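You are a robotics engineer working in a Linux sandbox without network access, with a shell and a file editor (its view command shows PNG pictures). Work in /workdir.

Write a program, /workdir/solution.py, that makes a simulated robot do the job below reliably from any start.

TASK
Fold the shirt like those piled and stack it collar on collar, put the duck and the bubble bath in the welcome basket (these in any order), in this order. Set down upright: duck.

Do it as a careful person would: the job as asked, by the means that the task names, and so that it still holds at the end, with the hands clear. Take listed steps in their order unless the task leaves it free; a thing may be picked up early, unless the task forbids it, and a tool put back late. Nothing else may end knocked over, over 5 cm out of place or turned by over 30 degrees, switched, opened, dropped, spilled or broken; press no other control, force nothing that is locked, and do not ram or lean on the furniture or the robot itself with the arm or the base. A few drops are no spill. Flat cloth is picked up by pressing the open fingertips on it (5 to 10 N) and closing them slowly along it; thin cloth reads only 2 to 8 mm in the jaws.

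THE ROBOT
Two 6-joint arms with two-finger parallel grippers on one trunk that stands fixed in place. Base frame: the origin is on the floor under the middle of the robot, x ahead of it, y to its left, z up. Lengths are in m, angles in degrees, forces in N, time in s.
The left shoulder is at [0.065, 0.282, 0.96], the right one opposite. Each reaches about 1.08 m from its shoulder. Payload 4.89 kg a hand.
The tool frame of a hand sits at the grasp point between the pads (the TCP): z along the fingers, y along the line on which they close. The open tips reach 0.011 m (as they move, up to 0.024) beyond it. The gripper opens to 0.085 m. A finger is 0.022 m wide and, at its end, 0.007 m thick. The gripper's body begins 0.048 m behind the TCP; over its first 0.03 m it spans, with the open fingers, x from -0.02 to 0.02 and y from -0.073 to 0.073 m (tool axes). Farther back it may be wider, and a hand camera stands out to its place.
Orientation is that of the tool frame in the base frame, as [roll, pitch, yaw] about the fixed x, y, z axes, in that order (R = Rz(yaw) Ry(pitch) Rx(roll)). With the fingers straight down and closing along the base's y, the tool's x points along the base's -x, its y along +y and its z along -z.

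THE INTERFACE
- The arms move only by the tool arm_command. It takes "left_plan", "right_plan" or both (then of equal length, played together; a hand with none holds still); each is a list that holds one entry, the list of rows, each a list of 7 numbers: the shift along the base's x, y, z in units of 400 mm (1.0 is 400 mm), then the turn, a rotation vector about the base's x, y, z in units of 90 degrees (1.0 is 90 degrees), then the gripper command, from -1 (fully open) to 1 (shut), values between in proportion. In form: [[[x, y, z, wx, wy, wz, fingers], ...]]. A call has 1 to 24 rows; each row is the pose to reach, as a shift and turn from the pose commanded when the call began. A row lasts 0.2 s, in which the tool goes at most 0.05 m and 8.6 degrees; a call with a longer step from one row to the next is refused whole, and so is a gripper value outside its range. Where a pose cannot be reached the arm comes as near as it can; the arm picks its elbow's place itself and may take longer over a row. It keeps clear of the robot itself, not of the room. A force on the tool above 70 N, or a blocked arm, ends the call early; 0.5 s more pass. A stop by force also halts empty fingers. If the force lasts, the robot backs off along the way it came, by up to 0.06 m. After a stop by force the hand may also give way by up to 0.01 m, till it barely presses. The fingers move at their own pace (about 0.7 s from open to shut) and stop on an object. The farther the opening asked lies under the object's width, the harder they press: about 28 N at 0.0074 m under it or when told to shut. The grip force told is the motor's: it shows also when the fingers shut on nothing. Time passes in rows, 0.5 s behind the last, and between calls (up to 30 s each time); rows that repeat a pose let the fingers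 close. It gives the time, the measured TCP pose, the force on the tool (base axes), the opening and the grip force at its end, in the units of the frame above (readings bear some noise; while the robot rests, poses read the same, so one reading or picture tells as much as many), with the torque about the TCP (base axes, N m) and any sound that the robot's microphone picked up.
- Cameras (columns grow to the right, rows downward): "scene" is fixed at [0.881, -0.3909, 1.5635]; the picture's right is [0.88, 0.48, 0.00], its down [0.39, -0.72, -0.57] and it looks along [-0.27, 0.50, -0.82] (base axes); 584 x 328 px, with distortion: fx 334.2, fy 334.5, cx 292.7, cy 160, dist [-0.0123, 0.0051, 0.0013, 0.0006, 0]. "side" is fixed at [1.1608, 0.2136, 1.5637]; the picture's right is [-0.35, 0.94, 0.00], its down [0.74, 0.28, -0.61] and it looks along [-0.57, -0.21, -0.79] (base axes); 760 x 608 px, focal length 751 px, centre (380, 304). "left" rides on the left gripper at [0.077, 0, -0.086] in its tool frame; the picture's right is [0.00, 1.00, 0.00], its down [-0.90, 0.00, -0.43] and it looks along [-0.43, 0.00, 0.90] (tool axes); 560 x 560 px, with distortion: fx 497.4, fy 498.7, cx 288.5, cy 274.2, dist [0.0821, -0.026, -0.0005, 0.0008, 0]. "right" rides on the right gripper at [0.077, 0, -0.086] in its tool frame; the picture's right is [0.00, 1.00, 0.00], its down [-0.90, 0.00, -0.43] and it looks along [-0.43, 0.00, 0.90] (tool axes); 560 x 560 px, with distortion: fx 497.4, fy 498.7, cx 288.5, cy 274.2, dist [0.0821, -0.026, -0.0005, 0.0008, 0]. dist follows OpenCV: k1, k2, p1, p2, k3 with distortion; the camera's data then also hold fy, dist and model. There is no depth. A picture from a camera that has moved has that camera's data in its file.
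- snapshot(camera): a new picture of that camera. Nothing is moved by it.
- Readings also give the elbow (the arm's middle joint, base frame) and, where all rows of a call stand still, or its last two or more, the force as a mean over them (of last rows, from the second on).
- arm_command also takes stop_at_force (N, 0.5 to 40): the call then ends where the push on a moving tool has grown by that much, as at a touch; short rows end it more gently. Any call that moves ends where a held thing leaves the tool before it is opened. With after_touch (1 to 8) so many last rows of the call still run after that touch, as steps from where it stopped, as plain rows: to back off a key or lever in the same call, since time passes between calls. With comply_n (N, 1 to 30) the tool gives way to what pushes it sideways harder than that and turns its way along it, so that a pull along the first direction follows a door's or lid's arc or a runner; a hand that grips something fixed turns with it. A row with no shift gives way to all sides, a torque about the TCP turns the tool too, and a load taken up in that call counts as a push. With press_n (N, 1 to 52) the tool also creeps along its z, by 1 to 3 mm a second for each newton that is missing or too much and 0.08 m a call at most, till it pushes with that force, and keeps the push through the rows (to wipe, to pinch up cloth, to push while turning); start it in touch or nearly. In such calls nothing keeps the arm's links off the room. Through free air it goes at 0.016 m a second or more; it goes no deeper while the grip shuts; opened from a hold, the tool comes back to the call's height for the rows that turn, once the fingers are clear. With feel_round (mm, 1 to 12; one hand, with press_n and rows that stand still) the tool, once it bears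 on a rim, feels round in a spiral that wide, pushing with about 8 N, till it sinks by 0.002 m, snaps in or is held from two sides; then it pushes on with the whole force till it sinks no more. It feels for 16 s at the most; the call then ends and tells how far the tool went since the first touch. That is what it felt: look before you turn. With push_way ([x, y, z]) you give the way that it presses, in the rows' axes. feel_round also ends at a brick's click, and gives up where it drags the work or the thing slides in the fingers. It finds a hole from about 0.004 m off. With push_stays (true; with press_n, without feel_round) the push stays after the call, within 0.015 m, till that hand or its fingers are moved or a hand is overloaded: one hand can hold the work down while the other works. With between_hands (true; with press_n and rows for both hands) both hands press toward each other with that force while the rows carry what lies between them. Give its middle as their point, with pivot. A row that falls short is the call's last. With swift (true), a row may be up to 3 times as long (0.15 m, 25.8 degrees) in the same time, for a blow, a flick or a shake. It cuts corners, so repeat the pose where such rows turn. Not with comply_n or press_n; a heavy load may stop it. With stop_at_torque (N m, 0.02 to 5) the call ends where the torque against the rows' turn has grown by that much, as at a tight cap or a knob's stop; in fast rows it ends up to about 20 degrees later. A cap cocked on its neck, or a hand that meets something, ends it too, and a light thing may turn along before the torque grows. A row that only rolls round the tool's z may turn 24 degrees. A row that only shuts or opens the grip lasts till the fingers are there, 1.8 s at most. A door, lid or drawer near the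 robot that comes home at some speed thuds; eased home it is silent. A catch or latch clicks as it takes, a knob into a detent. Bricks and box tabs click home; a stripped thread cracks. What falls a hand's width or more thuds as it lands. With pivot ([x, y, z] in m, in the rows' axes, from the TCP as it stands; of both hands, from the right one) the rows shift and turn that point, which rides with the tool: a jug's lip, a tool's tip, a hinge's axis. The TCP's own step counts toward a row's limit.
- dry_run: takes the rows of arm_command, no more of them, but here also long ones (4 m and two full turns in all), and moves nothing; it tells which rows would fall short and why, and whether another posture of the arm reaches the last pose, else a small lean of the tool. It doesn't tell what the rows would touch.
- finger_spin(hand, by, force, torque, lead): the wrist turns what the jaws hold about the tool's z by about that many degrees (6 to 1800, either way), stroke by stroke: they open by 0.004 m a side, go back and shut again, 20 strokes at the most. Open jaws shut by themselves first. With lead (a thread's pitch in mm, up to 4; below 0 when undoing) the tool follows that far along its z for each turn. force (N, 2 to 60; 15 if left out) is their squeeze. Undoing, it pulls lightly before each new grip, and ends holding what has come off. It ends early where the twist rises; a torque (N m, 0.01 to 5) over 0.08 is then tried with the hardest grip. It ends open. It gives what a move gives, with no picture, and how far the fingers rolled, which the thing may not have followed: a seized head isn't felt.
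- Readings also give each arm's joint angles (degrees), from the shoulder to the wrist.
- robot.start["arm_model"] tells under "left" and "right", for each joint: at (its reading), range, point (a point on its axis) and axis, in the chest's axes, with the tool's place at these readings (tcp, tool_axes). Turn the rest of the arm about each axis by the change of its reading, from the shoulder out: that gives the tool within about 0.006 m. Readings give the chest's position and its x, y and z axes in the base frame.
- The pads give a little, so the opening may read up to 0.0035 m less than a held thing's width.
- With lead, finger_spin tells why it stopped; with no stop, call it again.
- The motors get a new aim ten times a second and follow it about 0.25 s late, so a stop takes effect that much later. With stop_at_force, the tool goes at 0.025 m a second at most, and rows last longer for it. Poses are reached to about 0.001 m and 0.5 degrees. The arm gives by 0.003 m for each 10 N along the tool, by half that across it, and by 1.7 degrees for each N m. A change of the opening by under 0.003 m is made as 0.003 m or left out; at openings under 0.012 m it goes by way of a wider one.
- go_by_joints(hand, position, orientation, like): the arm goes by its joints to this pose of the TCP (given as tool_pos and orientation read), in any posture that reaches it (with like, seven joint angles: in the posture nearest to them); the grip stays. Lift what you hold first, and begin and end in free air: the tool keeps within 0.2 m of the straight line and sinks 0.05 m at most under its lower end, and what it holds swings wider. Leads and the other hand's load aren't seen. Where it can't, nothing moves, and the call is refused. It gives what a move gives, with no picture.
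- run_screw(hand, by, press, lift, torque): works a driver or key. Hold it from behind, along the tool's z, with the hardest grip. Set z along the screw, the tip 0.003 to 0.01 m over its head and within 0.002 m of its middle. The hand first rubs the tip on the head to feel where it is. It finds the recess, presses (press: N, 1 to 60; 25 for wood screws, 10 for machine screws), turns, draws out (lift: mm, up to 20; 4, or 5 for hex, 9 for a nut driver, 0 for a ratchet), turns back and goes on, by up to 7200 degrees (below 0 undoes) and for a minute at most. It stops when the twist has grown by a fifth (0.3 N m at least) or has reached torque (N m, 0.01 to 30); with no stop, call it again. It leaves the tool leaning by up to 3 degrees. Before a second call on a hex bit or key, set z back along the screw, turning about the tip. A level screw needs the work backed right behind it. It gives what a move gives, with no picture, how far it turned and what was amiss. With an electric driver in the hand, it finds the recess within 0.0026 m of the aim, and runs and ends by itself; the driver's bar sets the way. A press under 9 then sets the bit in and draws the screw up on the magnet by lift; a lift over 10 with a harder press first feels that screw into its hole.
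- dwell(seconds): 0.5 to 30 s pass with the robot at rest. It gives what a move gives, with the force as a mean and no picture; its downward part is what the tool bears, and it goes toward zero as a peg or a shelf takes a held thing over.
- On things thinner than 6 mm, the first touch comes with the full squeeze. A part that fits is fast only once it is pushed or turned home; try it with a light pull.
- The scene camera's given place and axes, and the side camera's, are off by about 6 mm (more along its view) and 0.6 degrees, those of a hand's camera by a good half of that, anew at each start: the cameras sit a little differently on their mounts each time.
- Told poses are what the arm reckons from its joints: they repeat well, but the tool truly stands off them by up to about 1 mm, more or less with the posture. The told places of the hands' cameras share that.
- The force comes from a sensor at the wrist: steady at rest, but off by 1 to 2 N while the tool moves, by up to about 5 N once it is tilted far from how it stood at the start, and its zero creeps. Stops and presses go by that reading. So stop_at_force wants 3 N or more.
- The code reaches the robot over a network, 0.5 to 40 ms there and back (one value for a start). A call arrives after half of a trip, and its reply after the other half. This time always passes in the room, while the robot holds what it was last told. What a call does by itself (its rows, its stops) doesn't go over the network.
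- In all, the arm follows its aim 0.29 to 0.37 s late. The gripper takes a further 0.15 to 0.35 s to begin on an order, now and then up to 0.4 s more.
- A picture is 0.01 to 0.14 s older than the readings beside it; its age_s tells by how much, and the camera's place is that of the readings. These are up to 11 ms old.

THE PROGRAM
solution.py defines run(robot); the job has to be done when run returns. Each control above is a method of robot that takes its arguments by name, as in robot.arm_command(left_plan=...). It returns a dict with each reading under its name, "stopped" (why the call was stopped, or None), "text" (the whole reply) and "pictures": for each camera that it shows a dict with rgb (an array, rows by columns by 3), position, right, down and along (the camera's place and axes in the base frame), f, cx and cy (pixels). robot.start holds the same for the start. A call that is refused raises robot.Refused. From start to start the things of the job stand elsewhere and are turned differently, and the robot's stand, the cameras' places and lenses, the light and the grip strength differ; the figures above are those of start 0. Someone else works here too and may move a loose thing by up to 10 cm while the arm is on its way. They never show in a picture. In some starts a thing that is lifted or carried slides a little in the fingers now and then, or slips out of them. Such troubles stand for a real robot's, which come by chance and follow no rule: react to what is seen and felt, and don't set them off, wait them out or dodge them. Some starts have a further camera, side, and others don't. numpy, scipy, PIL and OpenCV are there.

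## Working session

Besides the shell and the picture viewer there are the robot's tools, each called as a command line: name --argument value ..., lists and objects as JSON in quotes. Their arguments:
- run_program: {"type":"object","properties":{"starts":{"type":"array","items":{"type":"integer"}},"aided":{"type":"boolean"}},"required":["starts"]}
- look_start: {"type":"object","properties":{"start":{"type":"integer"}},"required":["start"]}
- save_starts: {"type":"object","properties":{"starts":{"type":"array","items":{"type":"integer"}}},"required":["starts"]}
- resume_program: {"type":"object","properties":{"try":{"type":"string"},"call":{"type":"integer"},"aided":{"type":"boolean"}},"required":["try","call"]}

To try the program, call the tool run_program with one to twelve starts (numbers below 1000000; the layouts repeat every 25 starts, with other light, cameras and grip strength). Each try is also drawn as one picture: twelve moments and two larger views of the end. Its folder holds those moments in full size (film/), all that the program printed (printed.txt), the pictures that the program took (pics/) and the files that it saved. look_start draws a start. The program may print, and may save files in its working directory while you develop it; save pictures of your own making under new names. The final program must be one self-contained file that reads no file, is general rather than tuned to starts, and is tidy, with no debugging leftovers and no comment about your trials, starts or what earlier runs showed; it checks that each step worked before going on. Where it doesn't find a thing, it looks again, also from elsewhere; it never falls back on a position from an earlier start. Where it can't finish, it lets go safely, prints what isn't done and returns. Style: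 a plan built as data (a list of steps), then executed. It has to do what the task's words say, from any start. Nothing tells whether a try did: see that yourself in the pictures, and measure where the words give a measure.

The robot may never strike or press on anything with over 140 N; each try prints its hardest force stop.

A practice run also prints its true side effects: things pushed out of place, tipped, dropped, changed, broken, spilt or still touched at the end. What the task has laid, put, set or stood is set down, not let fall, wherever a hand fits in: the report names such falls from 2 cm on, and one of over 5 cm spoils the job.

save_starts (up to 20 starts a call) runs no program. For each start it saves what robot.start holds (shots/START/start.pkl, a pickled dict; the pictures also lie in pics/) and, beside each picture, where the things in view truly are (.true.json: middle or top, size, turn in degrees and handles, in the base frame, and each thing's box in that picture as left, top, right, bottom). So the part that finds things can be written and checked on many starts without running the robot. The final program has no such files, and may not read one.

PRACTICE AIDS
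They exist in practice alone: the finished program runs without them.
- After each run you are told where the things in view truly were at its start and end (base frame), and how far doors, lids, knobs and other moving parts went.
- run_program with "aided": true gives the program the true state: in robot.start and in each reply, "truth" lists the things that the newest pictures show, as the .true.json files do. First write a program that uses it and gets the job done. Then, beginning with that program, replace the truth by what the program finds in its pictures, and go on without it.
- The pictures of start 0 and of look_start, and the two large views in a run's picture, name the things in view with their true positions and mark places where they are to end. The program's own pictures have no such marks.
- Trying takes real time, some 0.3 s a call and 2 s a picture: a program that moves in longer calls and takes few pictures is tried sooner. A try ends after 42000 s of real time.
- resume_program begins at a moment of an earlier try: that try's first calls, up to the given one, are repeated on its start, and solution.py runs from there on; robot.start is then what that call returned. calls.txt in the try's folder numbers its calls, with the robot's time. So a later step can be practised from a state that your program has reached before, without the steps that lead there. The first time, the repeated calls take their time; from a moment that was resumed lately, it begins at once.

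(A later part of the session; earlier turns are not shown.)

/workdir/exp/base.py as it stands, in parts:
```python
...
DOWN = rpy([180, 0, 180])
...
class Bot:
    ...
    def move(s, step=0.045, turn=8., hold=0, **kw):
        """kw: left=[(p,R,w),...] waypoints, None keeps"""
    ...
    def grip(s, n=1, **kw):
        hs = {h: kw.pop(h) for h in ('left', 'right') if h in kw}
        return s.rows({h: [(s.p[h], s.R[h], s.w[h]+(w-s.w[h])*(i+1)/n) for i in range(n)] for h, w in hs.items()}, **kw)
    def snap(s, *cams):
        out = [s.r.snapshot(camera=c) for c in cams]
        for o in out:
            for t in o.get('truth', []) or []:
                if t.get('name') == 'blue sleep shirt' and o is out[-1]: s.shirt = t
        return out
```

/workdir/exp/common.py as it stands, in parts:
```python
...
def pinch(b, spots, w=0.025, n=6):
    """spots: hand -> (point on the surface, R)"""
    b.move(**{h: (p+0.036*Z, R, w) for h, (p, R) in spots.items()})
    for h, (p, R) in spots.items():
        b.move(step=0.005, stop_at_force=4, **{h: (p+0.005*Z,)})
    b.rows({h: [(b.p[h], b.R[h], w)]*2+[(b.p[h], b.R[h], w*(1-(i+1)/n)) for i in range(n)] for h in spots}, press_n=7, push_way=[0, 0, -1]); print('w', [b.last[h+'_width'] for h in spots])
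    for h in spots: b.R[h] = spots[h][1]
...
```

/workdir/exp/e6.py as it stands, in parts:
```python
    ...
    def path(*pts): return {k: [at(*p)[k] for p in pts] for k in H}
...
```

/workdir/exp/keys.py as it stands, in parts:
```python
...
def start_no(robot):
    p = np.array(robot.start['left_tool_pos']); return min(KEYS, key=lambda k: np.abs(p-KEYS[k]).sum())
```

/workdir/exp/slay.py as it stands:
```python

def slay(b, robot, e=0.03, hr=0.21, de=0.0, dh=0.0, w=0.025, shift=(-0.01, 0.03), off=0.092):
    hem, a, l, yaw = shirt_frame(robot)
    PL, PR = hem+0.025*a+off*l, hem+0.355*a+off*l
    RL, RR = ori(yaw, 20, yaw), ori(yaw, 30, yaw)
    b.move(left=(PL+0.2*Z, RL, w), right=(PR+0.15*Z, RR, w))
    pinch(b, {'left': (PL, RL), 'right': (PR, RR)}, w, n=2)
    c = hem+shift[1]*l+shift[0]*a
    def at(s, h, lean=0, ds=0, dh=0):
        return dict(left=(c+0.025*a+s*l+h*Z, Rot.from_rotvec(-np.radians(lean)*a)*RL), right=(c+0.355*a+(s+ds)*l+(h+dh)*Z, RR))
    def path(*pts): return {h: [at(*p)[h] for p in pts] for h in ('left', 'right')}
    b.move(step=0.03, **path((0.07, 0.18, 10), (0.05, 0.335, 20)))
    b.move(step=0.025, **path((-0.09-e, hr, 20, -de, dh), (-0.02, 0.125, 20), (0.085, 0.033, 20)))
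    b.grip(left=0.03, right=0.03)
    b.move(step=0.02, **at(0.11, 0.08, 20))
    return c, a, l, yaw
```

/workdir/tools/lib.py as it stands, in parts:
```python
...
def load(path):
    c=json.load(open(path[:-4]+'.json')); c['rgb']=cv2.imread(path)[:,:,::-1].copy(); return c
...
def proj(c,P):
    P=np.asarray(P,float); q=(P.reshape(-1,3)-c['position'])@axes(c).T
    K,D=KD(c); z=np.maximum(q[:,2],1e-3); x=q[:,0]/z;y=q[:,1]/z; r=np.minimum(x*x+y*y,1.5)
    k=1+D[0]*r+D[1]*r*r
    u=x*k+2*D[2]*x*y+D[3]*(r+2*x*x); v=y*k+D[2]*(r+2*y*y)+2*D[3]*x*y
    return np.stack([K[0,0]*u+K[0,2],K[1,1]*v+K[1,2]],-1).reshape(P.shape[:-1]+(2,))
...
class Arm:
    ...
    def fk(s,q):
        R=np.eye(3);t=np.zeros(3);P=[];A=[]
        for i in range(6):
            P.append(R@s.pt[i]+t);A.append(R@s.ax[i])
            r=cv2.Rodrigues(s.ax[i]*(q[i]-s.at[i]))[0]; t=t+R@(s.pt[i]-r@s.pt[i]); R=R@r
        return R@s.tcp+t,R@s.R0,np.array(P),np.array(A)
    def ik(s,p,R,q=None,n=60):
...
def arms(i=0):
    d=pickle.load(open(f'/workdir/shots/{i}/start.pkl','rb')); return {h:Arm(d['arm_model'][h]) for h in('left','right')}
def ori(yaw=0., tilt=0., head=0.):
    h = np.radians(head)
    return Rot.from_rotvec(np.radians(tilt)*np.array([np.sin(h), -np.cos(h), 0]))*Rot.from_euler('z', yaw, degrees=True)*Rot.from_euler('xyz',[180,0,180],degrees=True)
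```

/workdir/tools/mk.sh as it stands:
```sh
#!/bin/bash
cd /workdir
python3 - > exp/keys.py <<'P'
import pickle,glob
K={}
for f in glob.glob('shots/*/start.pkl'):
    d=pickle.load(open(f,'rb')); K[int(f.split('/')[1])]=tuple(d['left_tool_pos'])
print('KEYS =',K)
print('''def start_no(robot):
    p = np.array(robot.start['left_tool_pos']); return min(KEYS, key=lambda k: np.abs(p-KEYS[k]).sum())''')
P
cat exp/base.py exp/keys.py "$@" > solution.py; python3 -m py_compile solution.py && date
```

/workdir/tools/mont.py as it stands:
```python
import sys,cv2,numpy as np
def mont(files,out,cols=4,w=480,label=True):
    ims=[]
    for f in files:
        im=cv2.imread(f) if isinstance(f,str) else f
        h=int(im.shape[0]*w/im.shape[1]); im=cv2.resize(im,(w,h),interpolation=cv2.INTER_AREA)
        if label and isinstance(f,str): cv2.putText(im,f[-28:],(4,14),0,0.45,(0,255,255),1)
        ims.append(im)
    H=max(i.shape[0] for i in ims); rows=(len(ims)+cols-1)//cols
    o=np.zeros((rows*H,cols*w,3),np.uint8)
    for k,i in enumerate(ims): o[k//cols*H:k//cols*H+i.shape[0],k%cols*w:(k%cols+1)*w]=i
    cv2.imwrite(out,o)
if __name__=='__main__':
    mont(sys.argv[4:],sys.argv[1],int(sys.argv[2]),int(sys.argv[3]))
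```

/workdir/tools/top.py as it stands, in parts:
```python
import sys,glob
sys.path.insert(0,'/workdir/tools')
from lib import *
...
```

View /workdir/v/b.png

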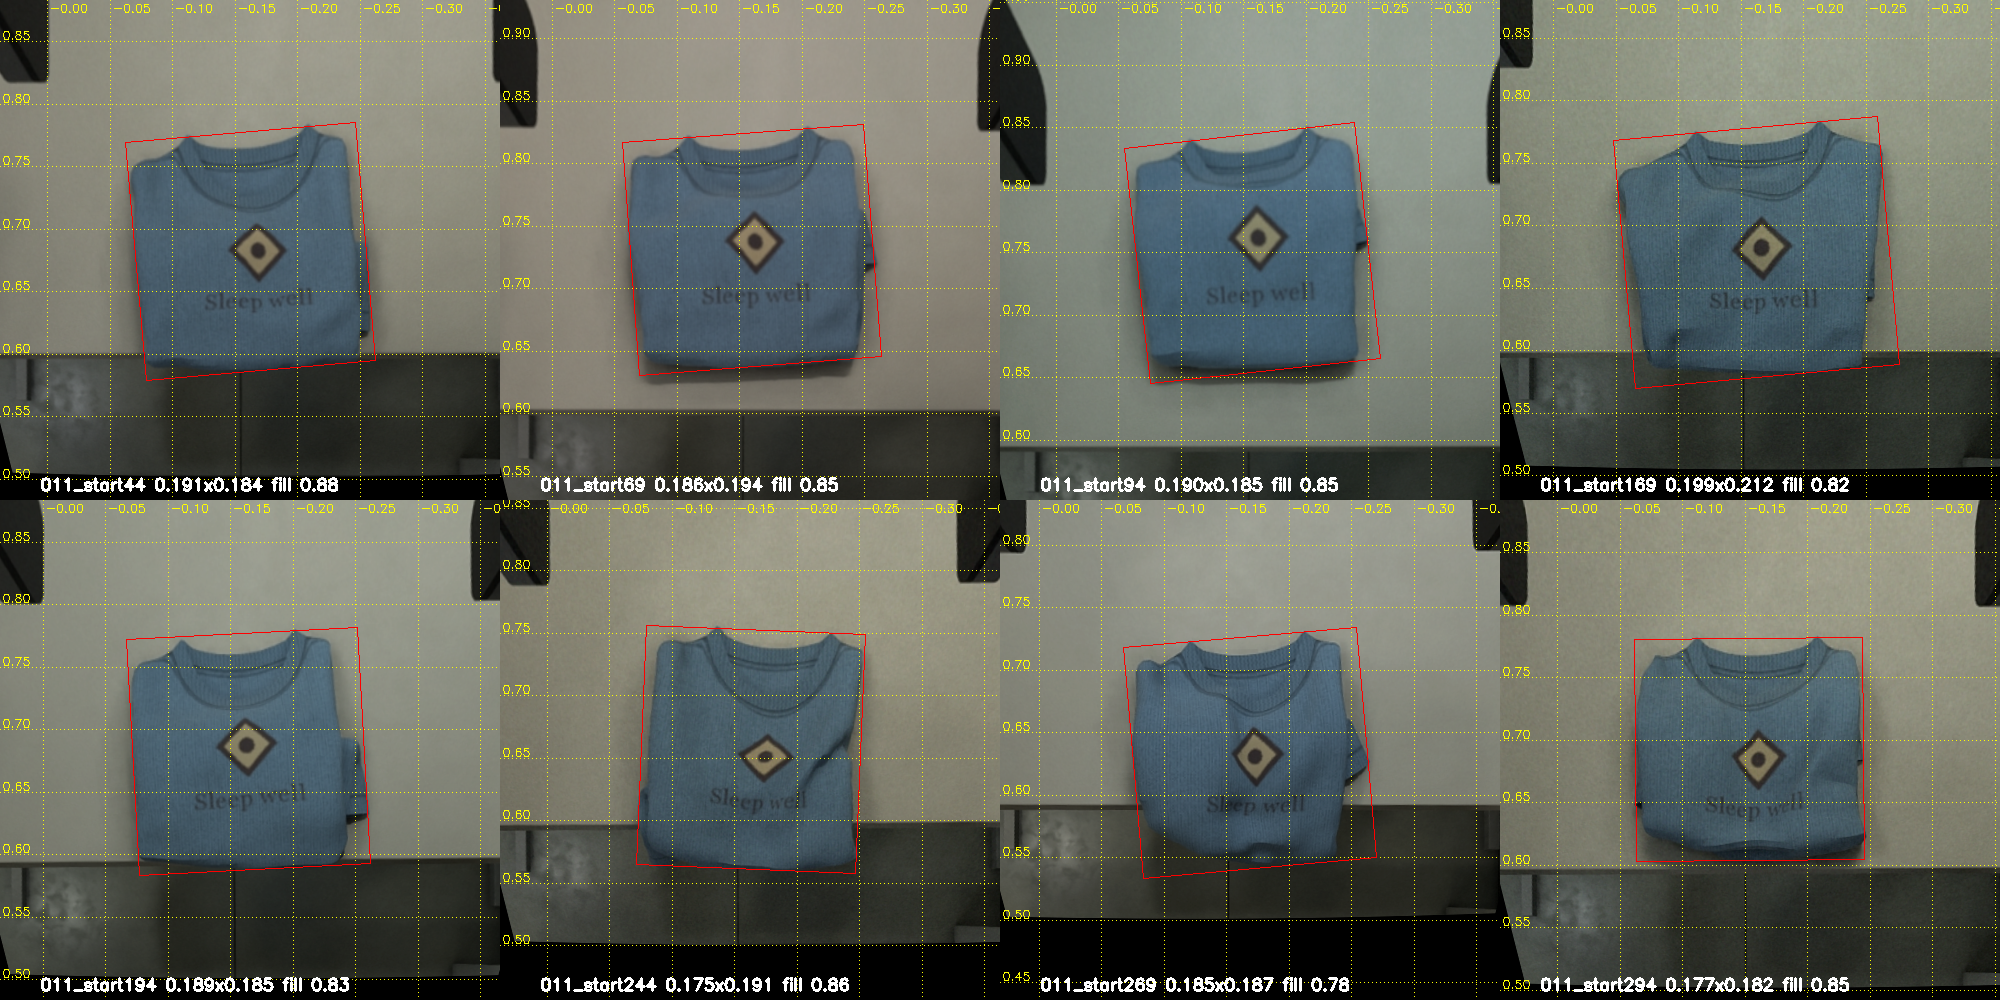

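View /workdir/v/a.png

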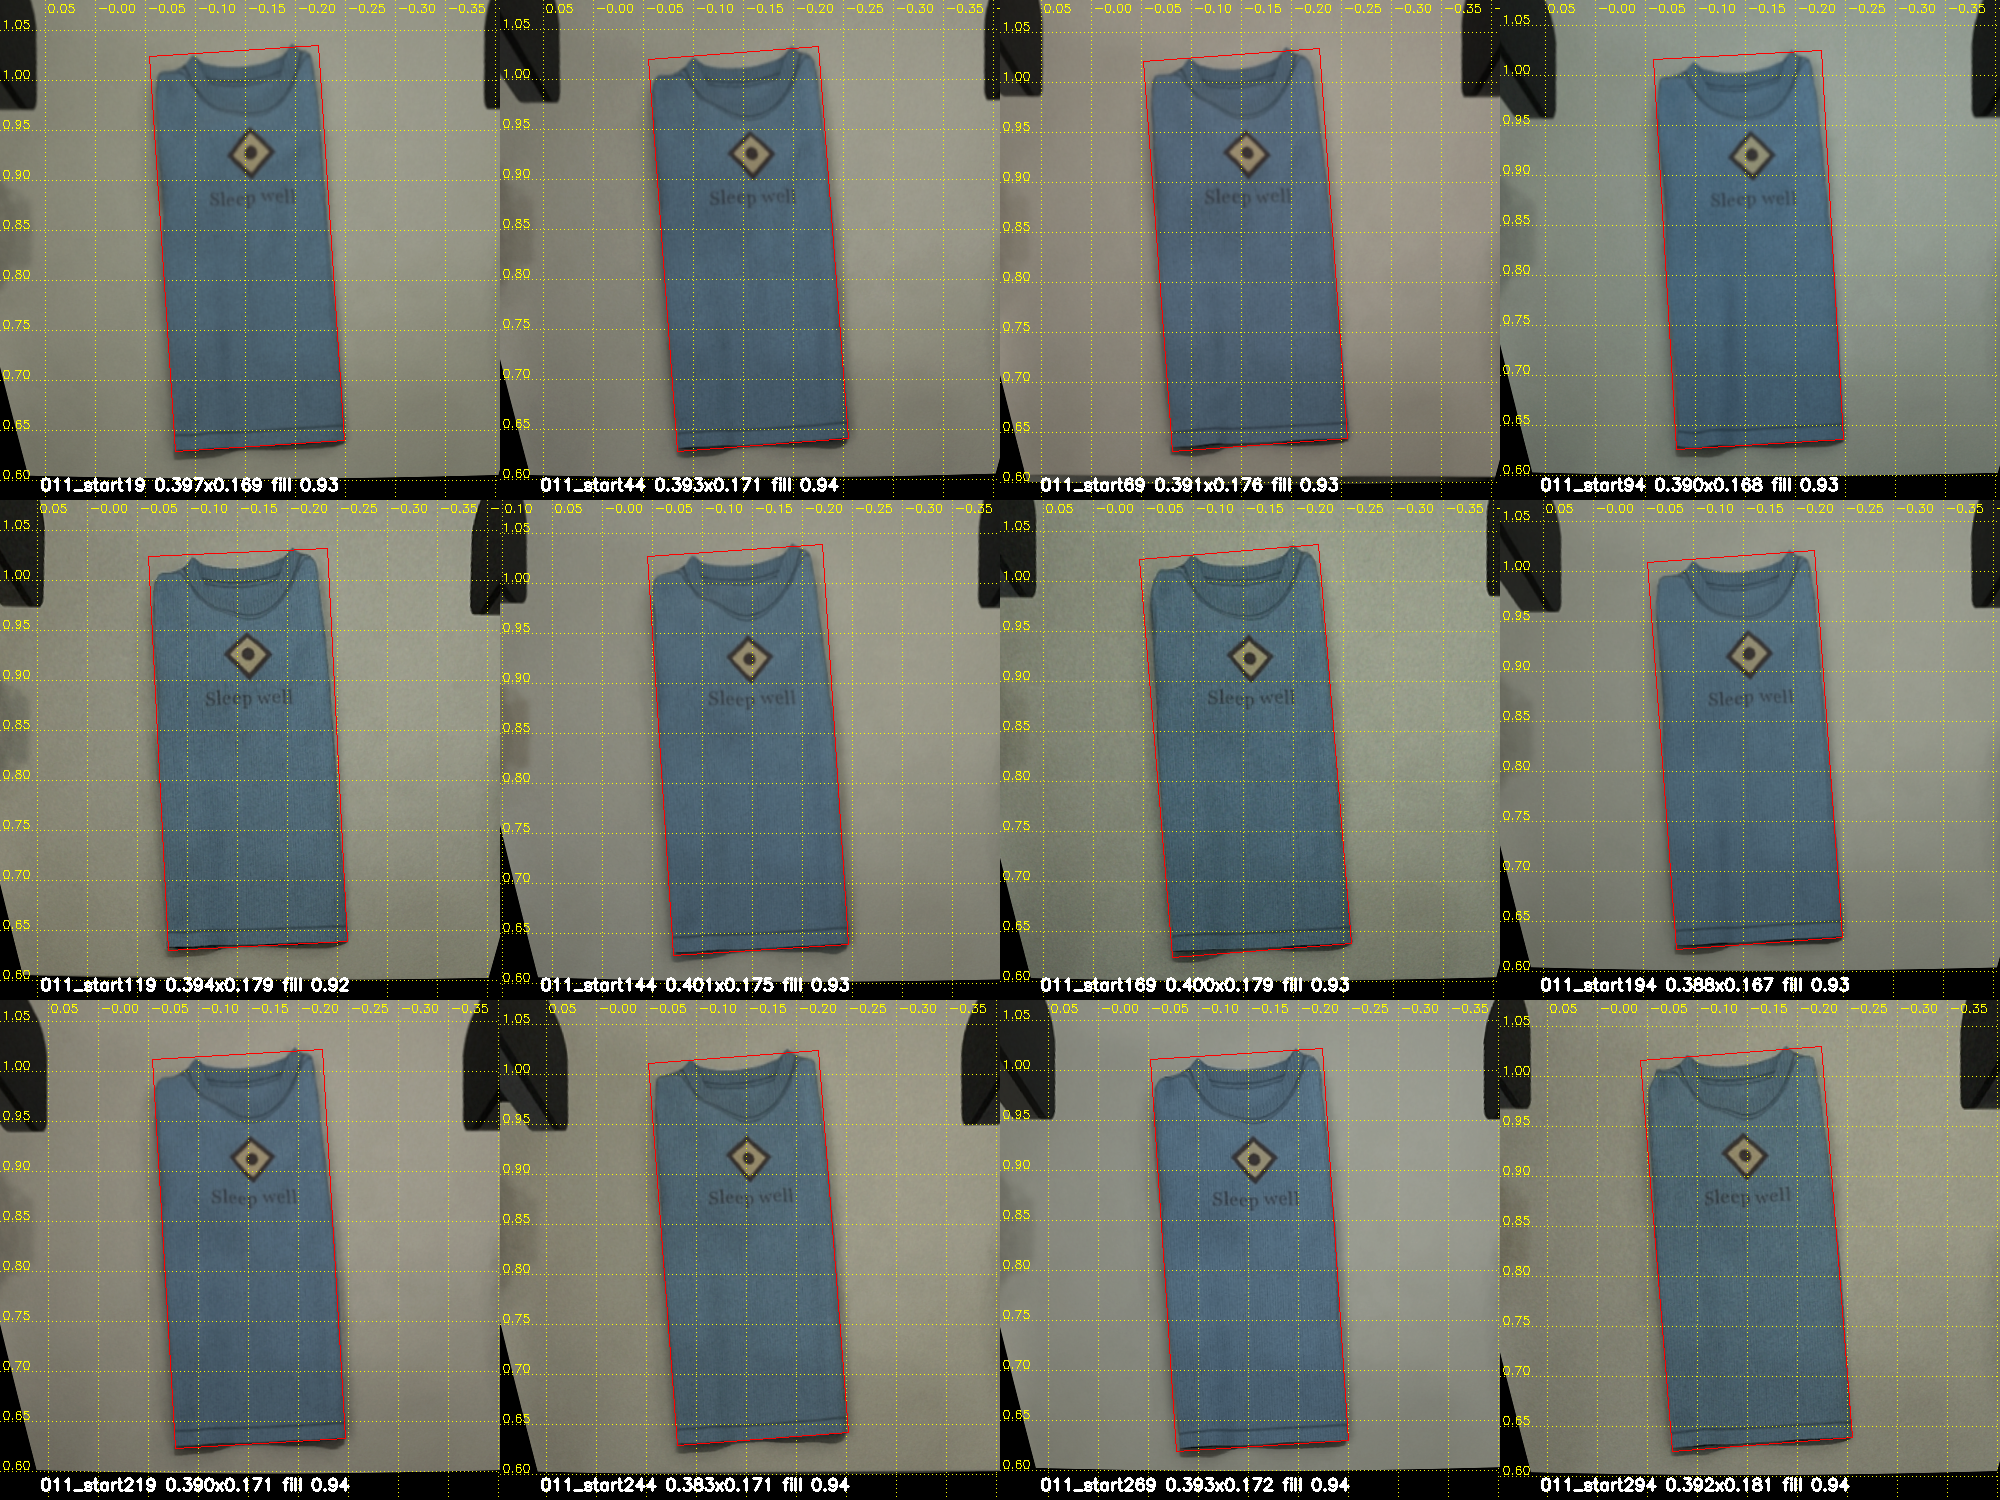

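```bash
cd /workdir; for s in 169 294 94; do ls runs/011_start$s/pics/*.png | tr '\n' ' ' | sed "s#runs/011_start$s/pics/##g"; echo; done; python3 - <<'E'
import sys,glob; sys.path.insert(0,'tools')
from lib import *
from mont import mont
ims=[]
for s in (169,294,94):
    for p in sorted(glob.glob(f'runs/011_start{s}/pics/0[1-9]*s*.png'))[:4]:
        c=load(p); uv=proj(c,[[0.72,-0.15,0.78]])[0]; r=c['f']*0.26/np.linalg.norm(np.array(c['position'])-[0.72,-0.15,0.78])
        M=np.array([[200/r,0,200-uv[0]*200/r],[0,200/r,200-uv[1]*200/r]]); im=cv2.warpAffine(c['rgb'],M,(400,400),flags=cv2.INTER_CUBIC)
        im=np.clip(im*(170/np.percentile(im,92)),0,255).astype(np.uint8); cv2.putText(im,p[9:].replace('/pics',''),(5,15),0,0.5,(255,255,0),1); ims.append(im[:,:,::-1].copy())
mont(ims,'v/a.png',4,400)
E
```

```text
000_left.png 000_right.png 000_scene.png 000_side.png 015_right.png 025_side.png 026_scene.png 028_side.png 035_side.png 036_scene.png 037_right.png 
000_left.png 000_right.png 000_scene.png 000_side.png 015_right.png 023_side.png 024_scene.png 026_side.png 031_side.png 032_scene.png 033_right.png 
000_left.png 000_right.png 000_scene.png 000_side.png 015_right.png 025_side.png 026_scene.png 028_side.png 035_side.png 036_scene.png 037_right.png 
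```

View /workdir/v/a.png

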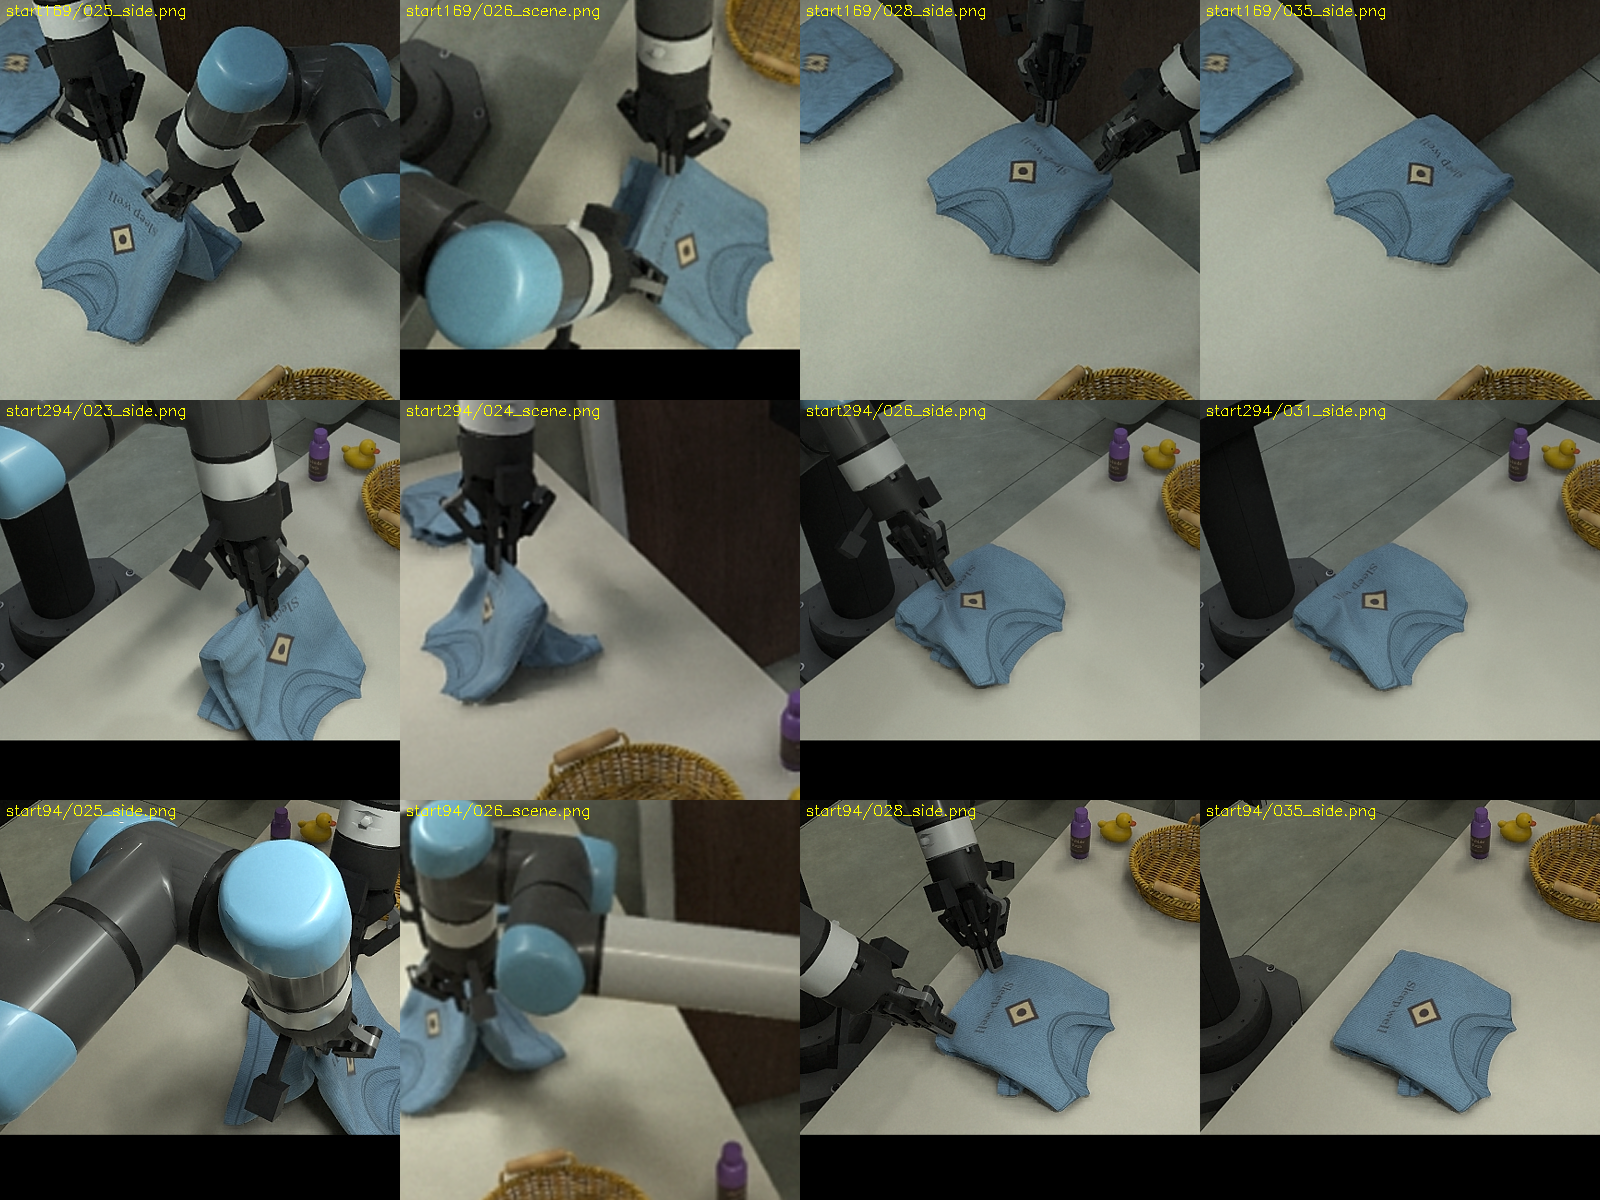

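```bash
cd /workdir; cat > tools/crop.py <<'E'
import sys,glob; sys.path.insert(0,'/workdir/tools')
from lib import *
from mont import mont
def crop(p,P,half=0.26,S=400):
    c=load(p); uv=proj(c,[P])[0]; r=c['f']*half/np.linalg.norm(np.array(c['position'])-P); k=S/2/r
    M=np.array([[k,0,S/2-uv[0]*k],[0,k,S/2-uv[1]*k]]); im=cv2.warpAffine(c['rgb'],M,(S,S),flags=cv2.INTER_CUBIC)
    im=np.clip(im*(170/max(20,np.percentile(im,92))),0,255).astype(np.uint8); cv2.putText(im,p[5:].replace('/pics','').replace('start',''),(5,15),0,0.5,(255,255,0),1); return im[:,:,::-1].copy()
if __name__=='__main__':
    P=np.array(eval(sys.argv[1])); half=float(sys.argv[2]); cols=int(sys.argv[3])
    mont([crop(p,P,half) for p in sys.argv[4:]],'/workdir/v/a.png',cols,400)
E
ls runs/006_start22/pics/*.png runs/006_start8/pics/*.png | tr '\n' ' '; cat runs/006_start22/printed.txt | cut -c1-200 | tail -8; python3 tools/crop.py "[0.82,-0.23,0.85]" 0.26 4 $(ls runs/006_start22/pics/0[2-9]*s*.png | tail -4) $(ls runs/006_start8/pics/0[2-9]*s*.png | tail -4)
```

```text
runs/006_start22/pics/000_left.png runs/006_start22/pics/000_right.png runs/006_start22/pics/000_scene.png runs/006_start22/pics/000_side.png runs/006_start22/pics/015_side.png runs/006_start22/pics/016_right.png runs/006_start8/pics/000_left.png runs/006_start8/pics/000_right.png runs/006_start8/pics/000_scene.png runs/006_start8/pics/000_side.png runs/006_start8/pics/015_side.png runs/006_start8/pics/016_right.png Traceback (most recent call last):
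  File "<frozen runpy>", line 203, in _run_module_as_main
  File "<frozen runpy>", line 88, in _run_code
  File "solution.py", line 103, in run
    pile = max([t for t in o[-1]['truth']+robot.start['truth'] if t['name'].startswith('folded')], key=lambda t: t['centre'][2]); print(pile)
ValueError: max() iterable argument is emptyls: cannot access 'runs/006_start22/pics/0[2-9]*s*.png': No such file or directory
ls: cannot access 'runs/006_start8/pics/0[2-9]*s*.png': No such file or directory
Traceback (most recent call last):
  File "/workdir/tools/crop.py", line 10, in <module>
    mont([crop(p,P,half) for p in sys.argv[4:]],'/workdir/v/a.png',cols,400)
    ~~~~^^^^^^^^^^^^^^^^^^^^^^^^^^^^^^^^^^^^^^^^^^^^^^^^^^^^^^^^^^^^^^^^^^^^
  File "/workdir/tools/mont.py", line 9, in mont
    H=max(i.shape[0] for i in ims); rows=(len(ims)+cols-1)//cols
ValueError: max() iterable argument is empty
```

View /workdir/v/a.png

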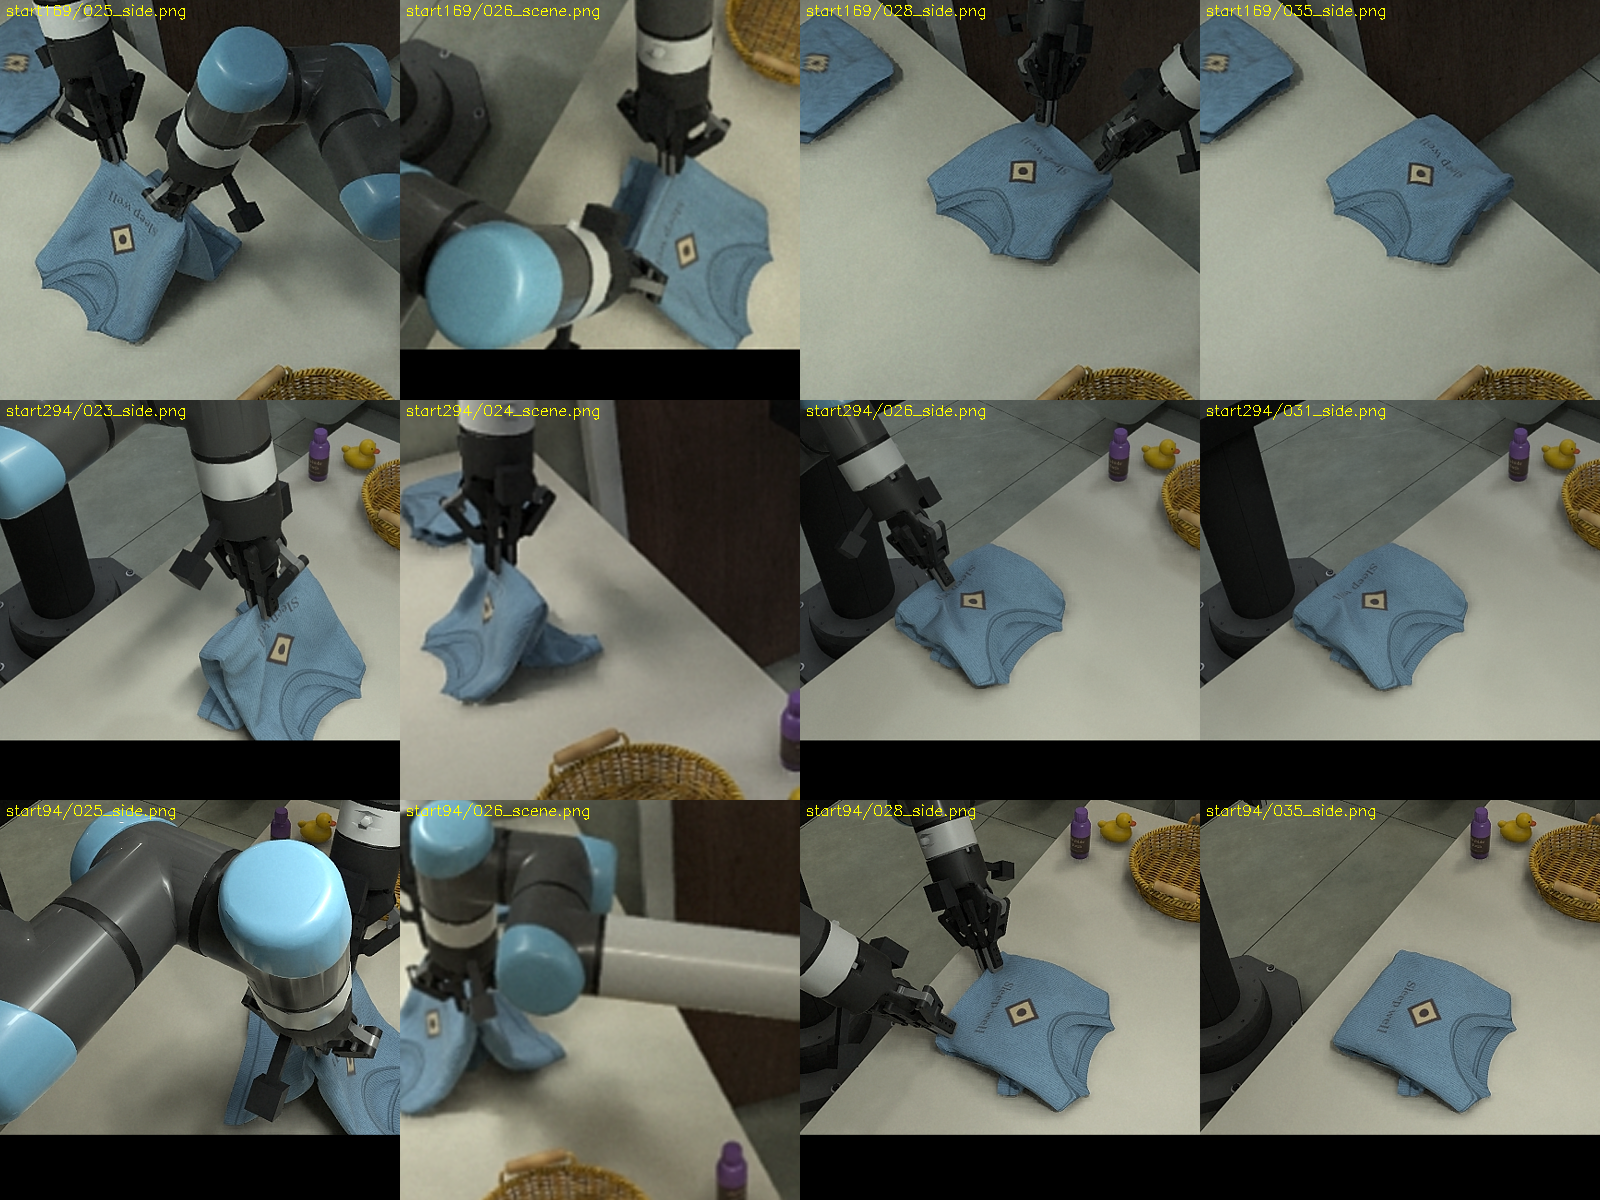

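```bash
cd /workdir; python3 - <<'E'
import sys; sys.path.insert(0,'tools')
from lib import *
A=arms(19); R=A['right']
def about(axis, deg): return Rot.from_rotvec(np.radians(deg)*np.asarray(axis, float))
def maxx(arm,y,z,O):
    q=None; last=None
    for x in np.arange(0.6,1.15,0.01):
        q,e=arm.ik(np.array([x,y,z]),O,q,200)
        if e>5e-4: break
        last=(round(x,2),np.round(arm.fk(q)[2][3:,1]-y,3),np.round(np.degrees(q)))
    return last
for lean in (0,15,25,35):
  for pitch in (0,20):
    O=about([0,1,0],-pitch)*ori(90,lean,-90)
    print(lean,pitch,[maxx(R,y,z,O)[0] for y in (-0.15,-0.5,-0.66) for z in (0.77,0.97)],maxx(R,-0.5,0.97,O)[1:])
print('left')
for lean,yw in ((20,-90),(30,-90),(45,90),(60,90),(30,-70),(45,110)):
    O=ori(yw,lean,yw if yw<0 else yw-180)
    print(lean,yw,[(maxx(A['left'],y,z,O) or [0])[0] for y in (-0.05,-0.15,-0.25) for z in (0.77,0.94)])
E
```

```text
0 0 [np.float64(0.94), np.float64(0.9), np.float64(0.98), np.float64(0.94), np.float64(0.95), np.float64(0.91)] (array([-0.099,  0.024,  0.   ]), array([ -14.,   67.,   11.,   78.,   90., -104.]))
0 20 [np.float64(1.02), np.float64(0.99), np.float64(1.06), np.float64(1.03), np.float64(1.03), np.float64(1.0)] (array([-0.101,  0.023,  0.   ]), array([ -14.,   70.,   12.,  101.,   85., -103.]))
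15 0 [np.float64(0.92), np.float64(0.88), np.float64(0.98), np.float64(0.95), np.float64(0.96), np.float64(0.93)] (array([-0.045,  0.08 ,  0.037]), array([ -10.,   70.,    6.,   79.,  105., -100.]))
15 20 [np.float64(1.0), np.float64(0.97), np.float64(1.05), np.float64(1.03), np.float64(1.04), np.float64(1.01)] (array([-0.047,  0.078,  0.037]), array([-10.,  69.,  15., 106., 101., -99.]))
25 0 [np.float64(0.9), np.float64(0.86), np.float64(0.98), np.float64(0.95), np.float64(0.97), np.float64(0.94)] (array([-0.011,  0.115,  0.06 ]), array([ -7.,  68.,  13.,  84., 115., -98.]))
25 20 [np.float64(0.98), np.float64(0.95), np.float64(1.05), np.float64(1.03), np.float64(1.04), np.float64(1.02)] (array([-0.012,  0.114,  0.06 ]), array([ -7.,  72.,  12., 107., 112., -97.]))
35 0 [np.float64(0.88), np.float64(0.85), np.float64(0.98), np.float64(0.95), np.float64(0.97), np.float64(0.95)] (array([0.021, 0.147, 0.082]), array([ -5.,  67.,  17.,  88., 125., -96.]))
35 20 [np.float64(0.95), np.float64(0.93), np.float64(1.04), np.float64(1.02), np.float64(1.03), np.float64(1.02)] (array([0.02 , 0.147, 0.082]), array([ -5.,  70.,  18., 111., 123., -95.]))
left
20 -90 [np.float64(0.9), np.float64(0.87), np.float64(0.84), np.float64(0.82), np.float64(0.77), np.float64(0.74)]
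30 -90 [np.float64(0.91), np.float64(0.89), np.float64(0.86), np.float64(0.84), np.float64(0.8), np.float64(0.78)]
45 90 [np.float64(0.93), np.float64(0.92), np.float64(0.89), np.float64(0.88), np.float64(0.82), np.float64(0.82)]
60 90 [np.float64(0.94), np.float64(0.94), np.float64(0.89), np.float64(0.9), np.float64(0.83), np.float64(0.84)]
30 -70 [np.float64(0.95), np.float64(0.93), np.float64(0.9), np.float64(0.88), np.float64(0.83), np.float64(0.81)]
45 110 [np.float64(0.97), np.float64(0.97), np.float64(0.93), np.float64(0.92), np.float64(0.86), np.float64(0.86)]
```

```bash
cd /workdir; cat > exp/e7.py <<'E'

def run(robot):
    b = Bot(robot); no = start_no(robot)
    V = {19: dict(), 44: dict(lean=0), 69: dict(h=0.15), 94: dict(h=0.115), 119: dict(w=0.055), 144: dict(st=0.048), 169: dict(w=0.085, lean=15, h=0.175),
         194: dict(lean=0, h=0.175, pile=0), 219: dict(g=0.062, w=0.04, h=0.185, st=0.048, pile=0), 244: dict(g=0.062, w=0.06, h=0.175, pile=0)}[no]
    h, g, w, st, lean, pile = V.get('h', 0.2), V.get('g', 0), V.get('w', 0.08), V.get('st', 0.025), V.get('lean', 25), V.get('pile', 1)
    c, a, l, yaw = slay(b, robot, hr=0.215, dh=0.015)
    b.move(left=([0.55, 0.2, 1.0], DOWN, 0.085), right=([0.70, c[1], 1.15], ori(0, 0), 0.085))
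    b.snap('right')
    M = c+0.195*a+0.005*l; yaw += 1.5; a = about(Z, 1.5).apply(a); l = np.cross(Z, a)
    if g:
        H = {'left': (g, ori(yaw-90, 25, yaw-90)), 'right': (-g, ori(yaw+90, 15, yaw+90))}
        b.move(left=(M+g*l+0.2*Z+[-0.1, 0.1, 0], H['left'][1], w), right=(M-g*l+0.15*Z, H['right'][1], w))
        b.move(left=(M+g*l+0.12*Z,))
    else:
        H = {'right': (0, ori(yaw+90, lean, yaw-90))}
        b.move(right=(M+0.12*Z, H['right'][1], w))
    pinch(b, {k: (M+s*l+0.005*Z, R) for k, (s, R) in H.items()}, w, n=2)
    def path(*pts): return {k: [(p+s*l+0.015*Z, about(l, -pitch)*R) for p, pitch in pts] for k, (s, R) in H.items()}
    if pile:
        P = np.array([0.768, -0.507, TZ]); Rp = ori(2+90, 25, 2-90); ax = np.array([1, 0.035, 0])
        up = [(M+[0.02, 0, h*0.6], H['right'][1]), (M+[0.03, -0.03, h+0.015], about(l, -10)*H['right'][1])]
        far = 0.1+0.06+max(0, 0.17-h)
        over = [(P+far*ax+[0, 0.12, h+0.015], about(l, -20)*Rp), (P+far*ax+[0, 0, h+0.015], about(l, -20)*Rp)]
        down = [(P+0.05*ax+[0, 0, max(h, 0.16)+0.015], about(l, -20)*Rp), (P-0.03*ax+[0, 0, 0.13], about(l, -30)*Rp), (P-0.085*ax+[0, 0, 0.075], about(l, -40)*Rp)]
        if st > 0.03: b.move(step=st, right=up+over+down)
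        else:
            b.move(step=st, right=up); b.snap('side', 'scene')
            b.move(step=st, right=over); b.snap('side', 'scene')
            b.move(step=st, right=down)
        b.snap('side'); b.grip(right=0.04)
        b.move(step=0.03, right=(P-0.15*ax+[0, 0, 0.14],))
        b.move(right=([0.66, -0.42, 1.07], ori(0, 15, -90), 0.085))
    else:
        pts = [(M+[0.01, 0, h*0.6], 0), (M+[0.02, 0, h], 5), (M+[-0.07, 0, h*0.85], 20), (M+[-0.15, 0, 0.08], 30), (M+[-0.2, 0, 0.025], 35)]
        if st > 0.03: b.move(step=st, **path(*pts))
        else:
            b.move(step=st, **path(*pts[:2])); b.snap('side', 'scene')
            b.move(step=st, **path(*pts[2:]))
        b.snap('side'); b.grip(**{k: 0.04 for k in H})
        b.move(step=0.03, **path((M+[-0.26, 0, 0.08], 35)))
        if g: b.move(left=([0.5, 0.25, 0.95], None, 0.085), right=([0.5, -0.2, 0.95], None, 0.085))
        b.move(right=([0.62, c[1], 1.08], ori(0), 0.085))
    b.snap('side', 'scene', 'right')
E
tools/mk.sh exp/common.py exp/slay.py exp/e7.py
```

```text
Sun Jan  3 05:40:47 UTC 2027
```

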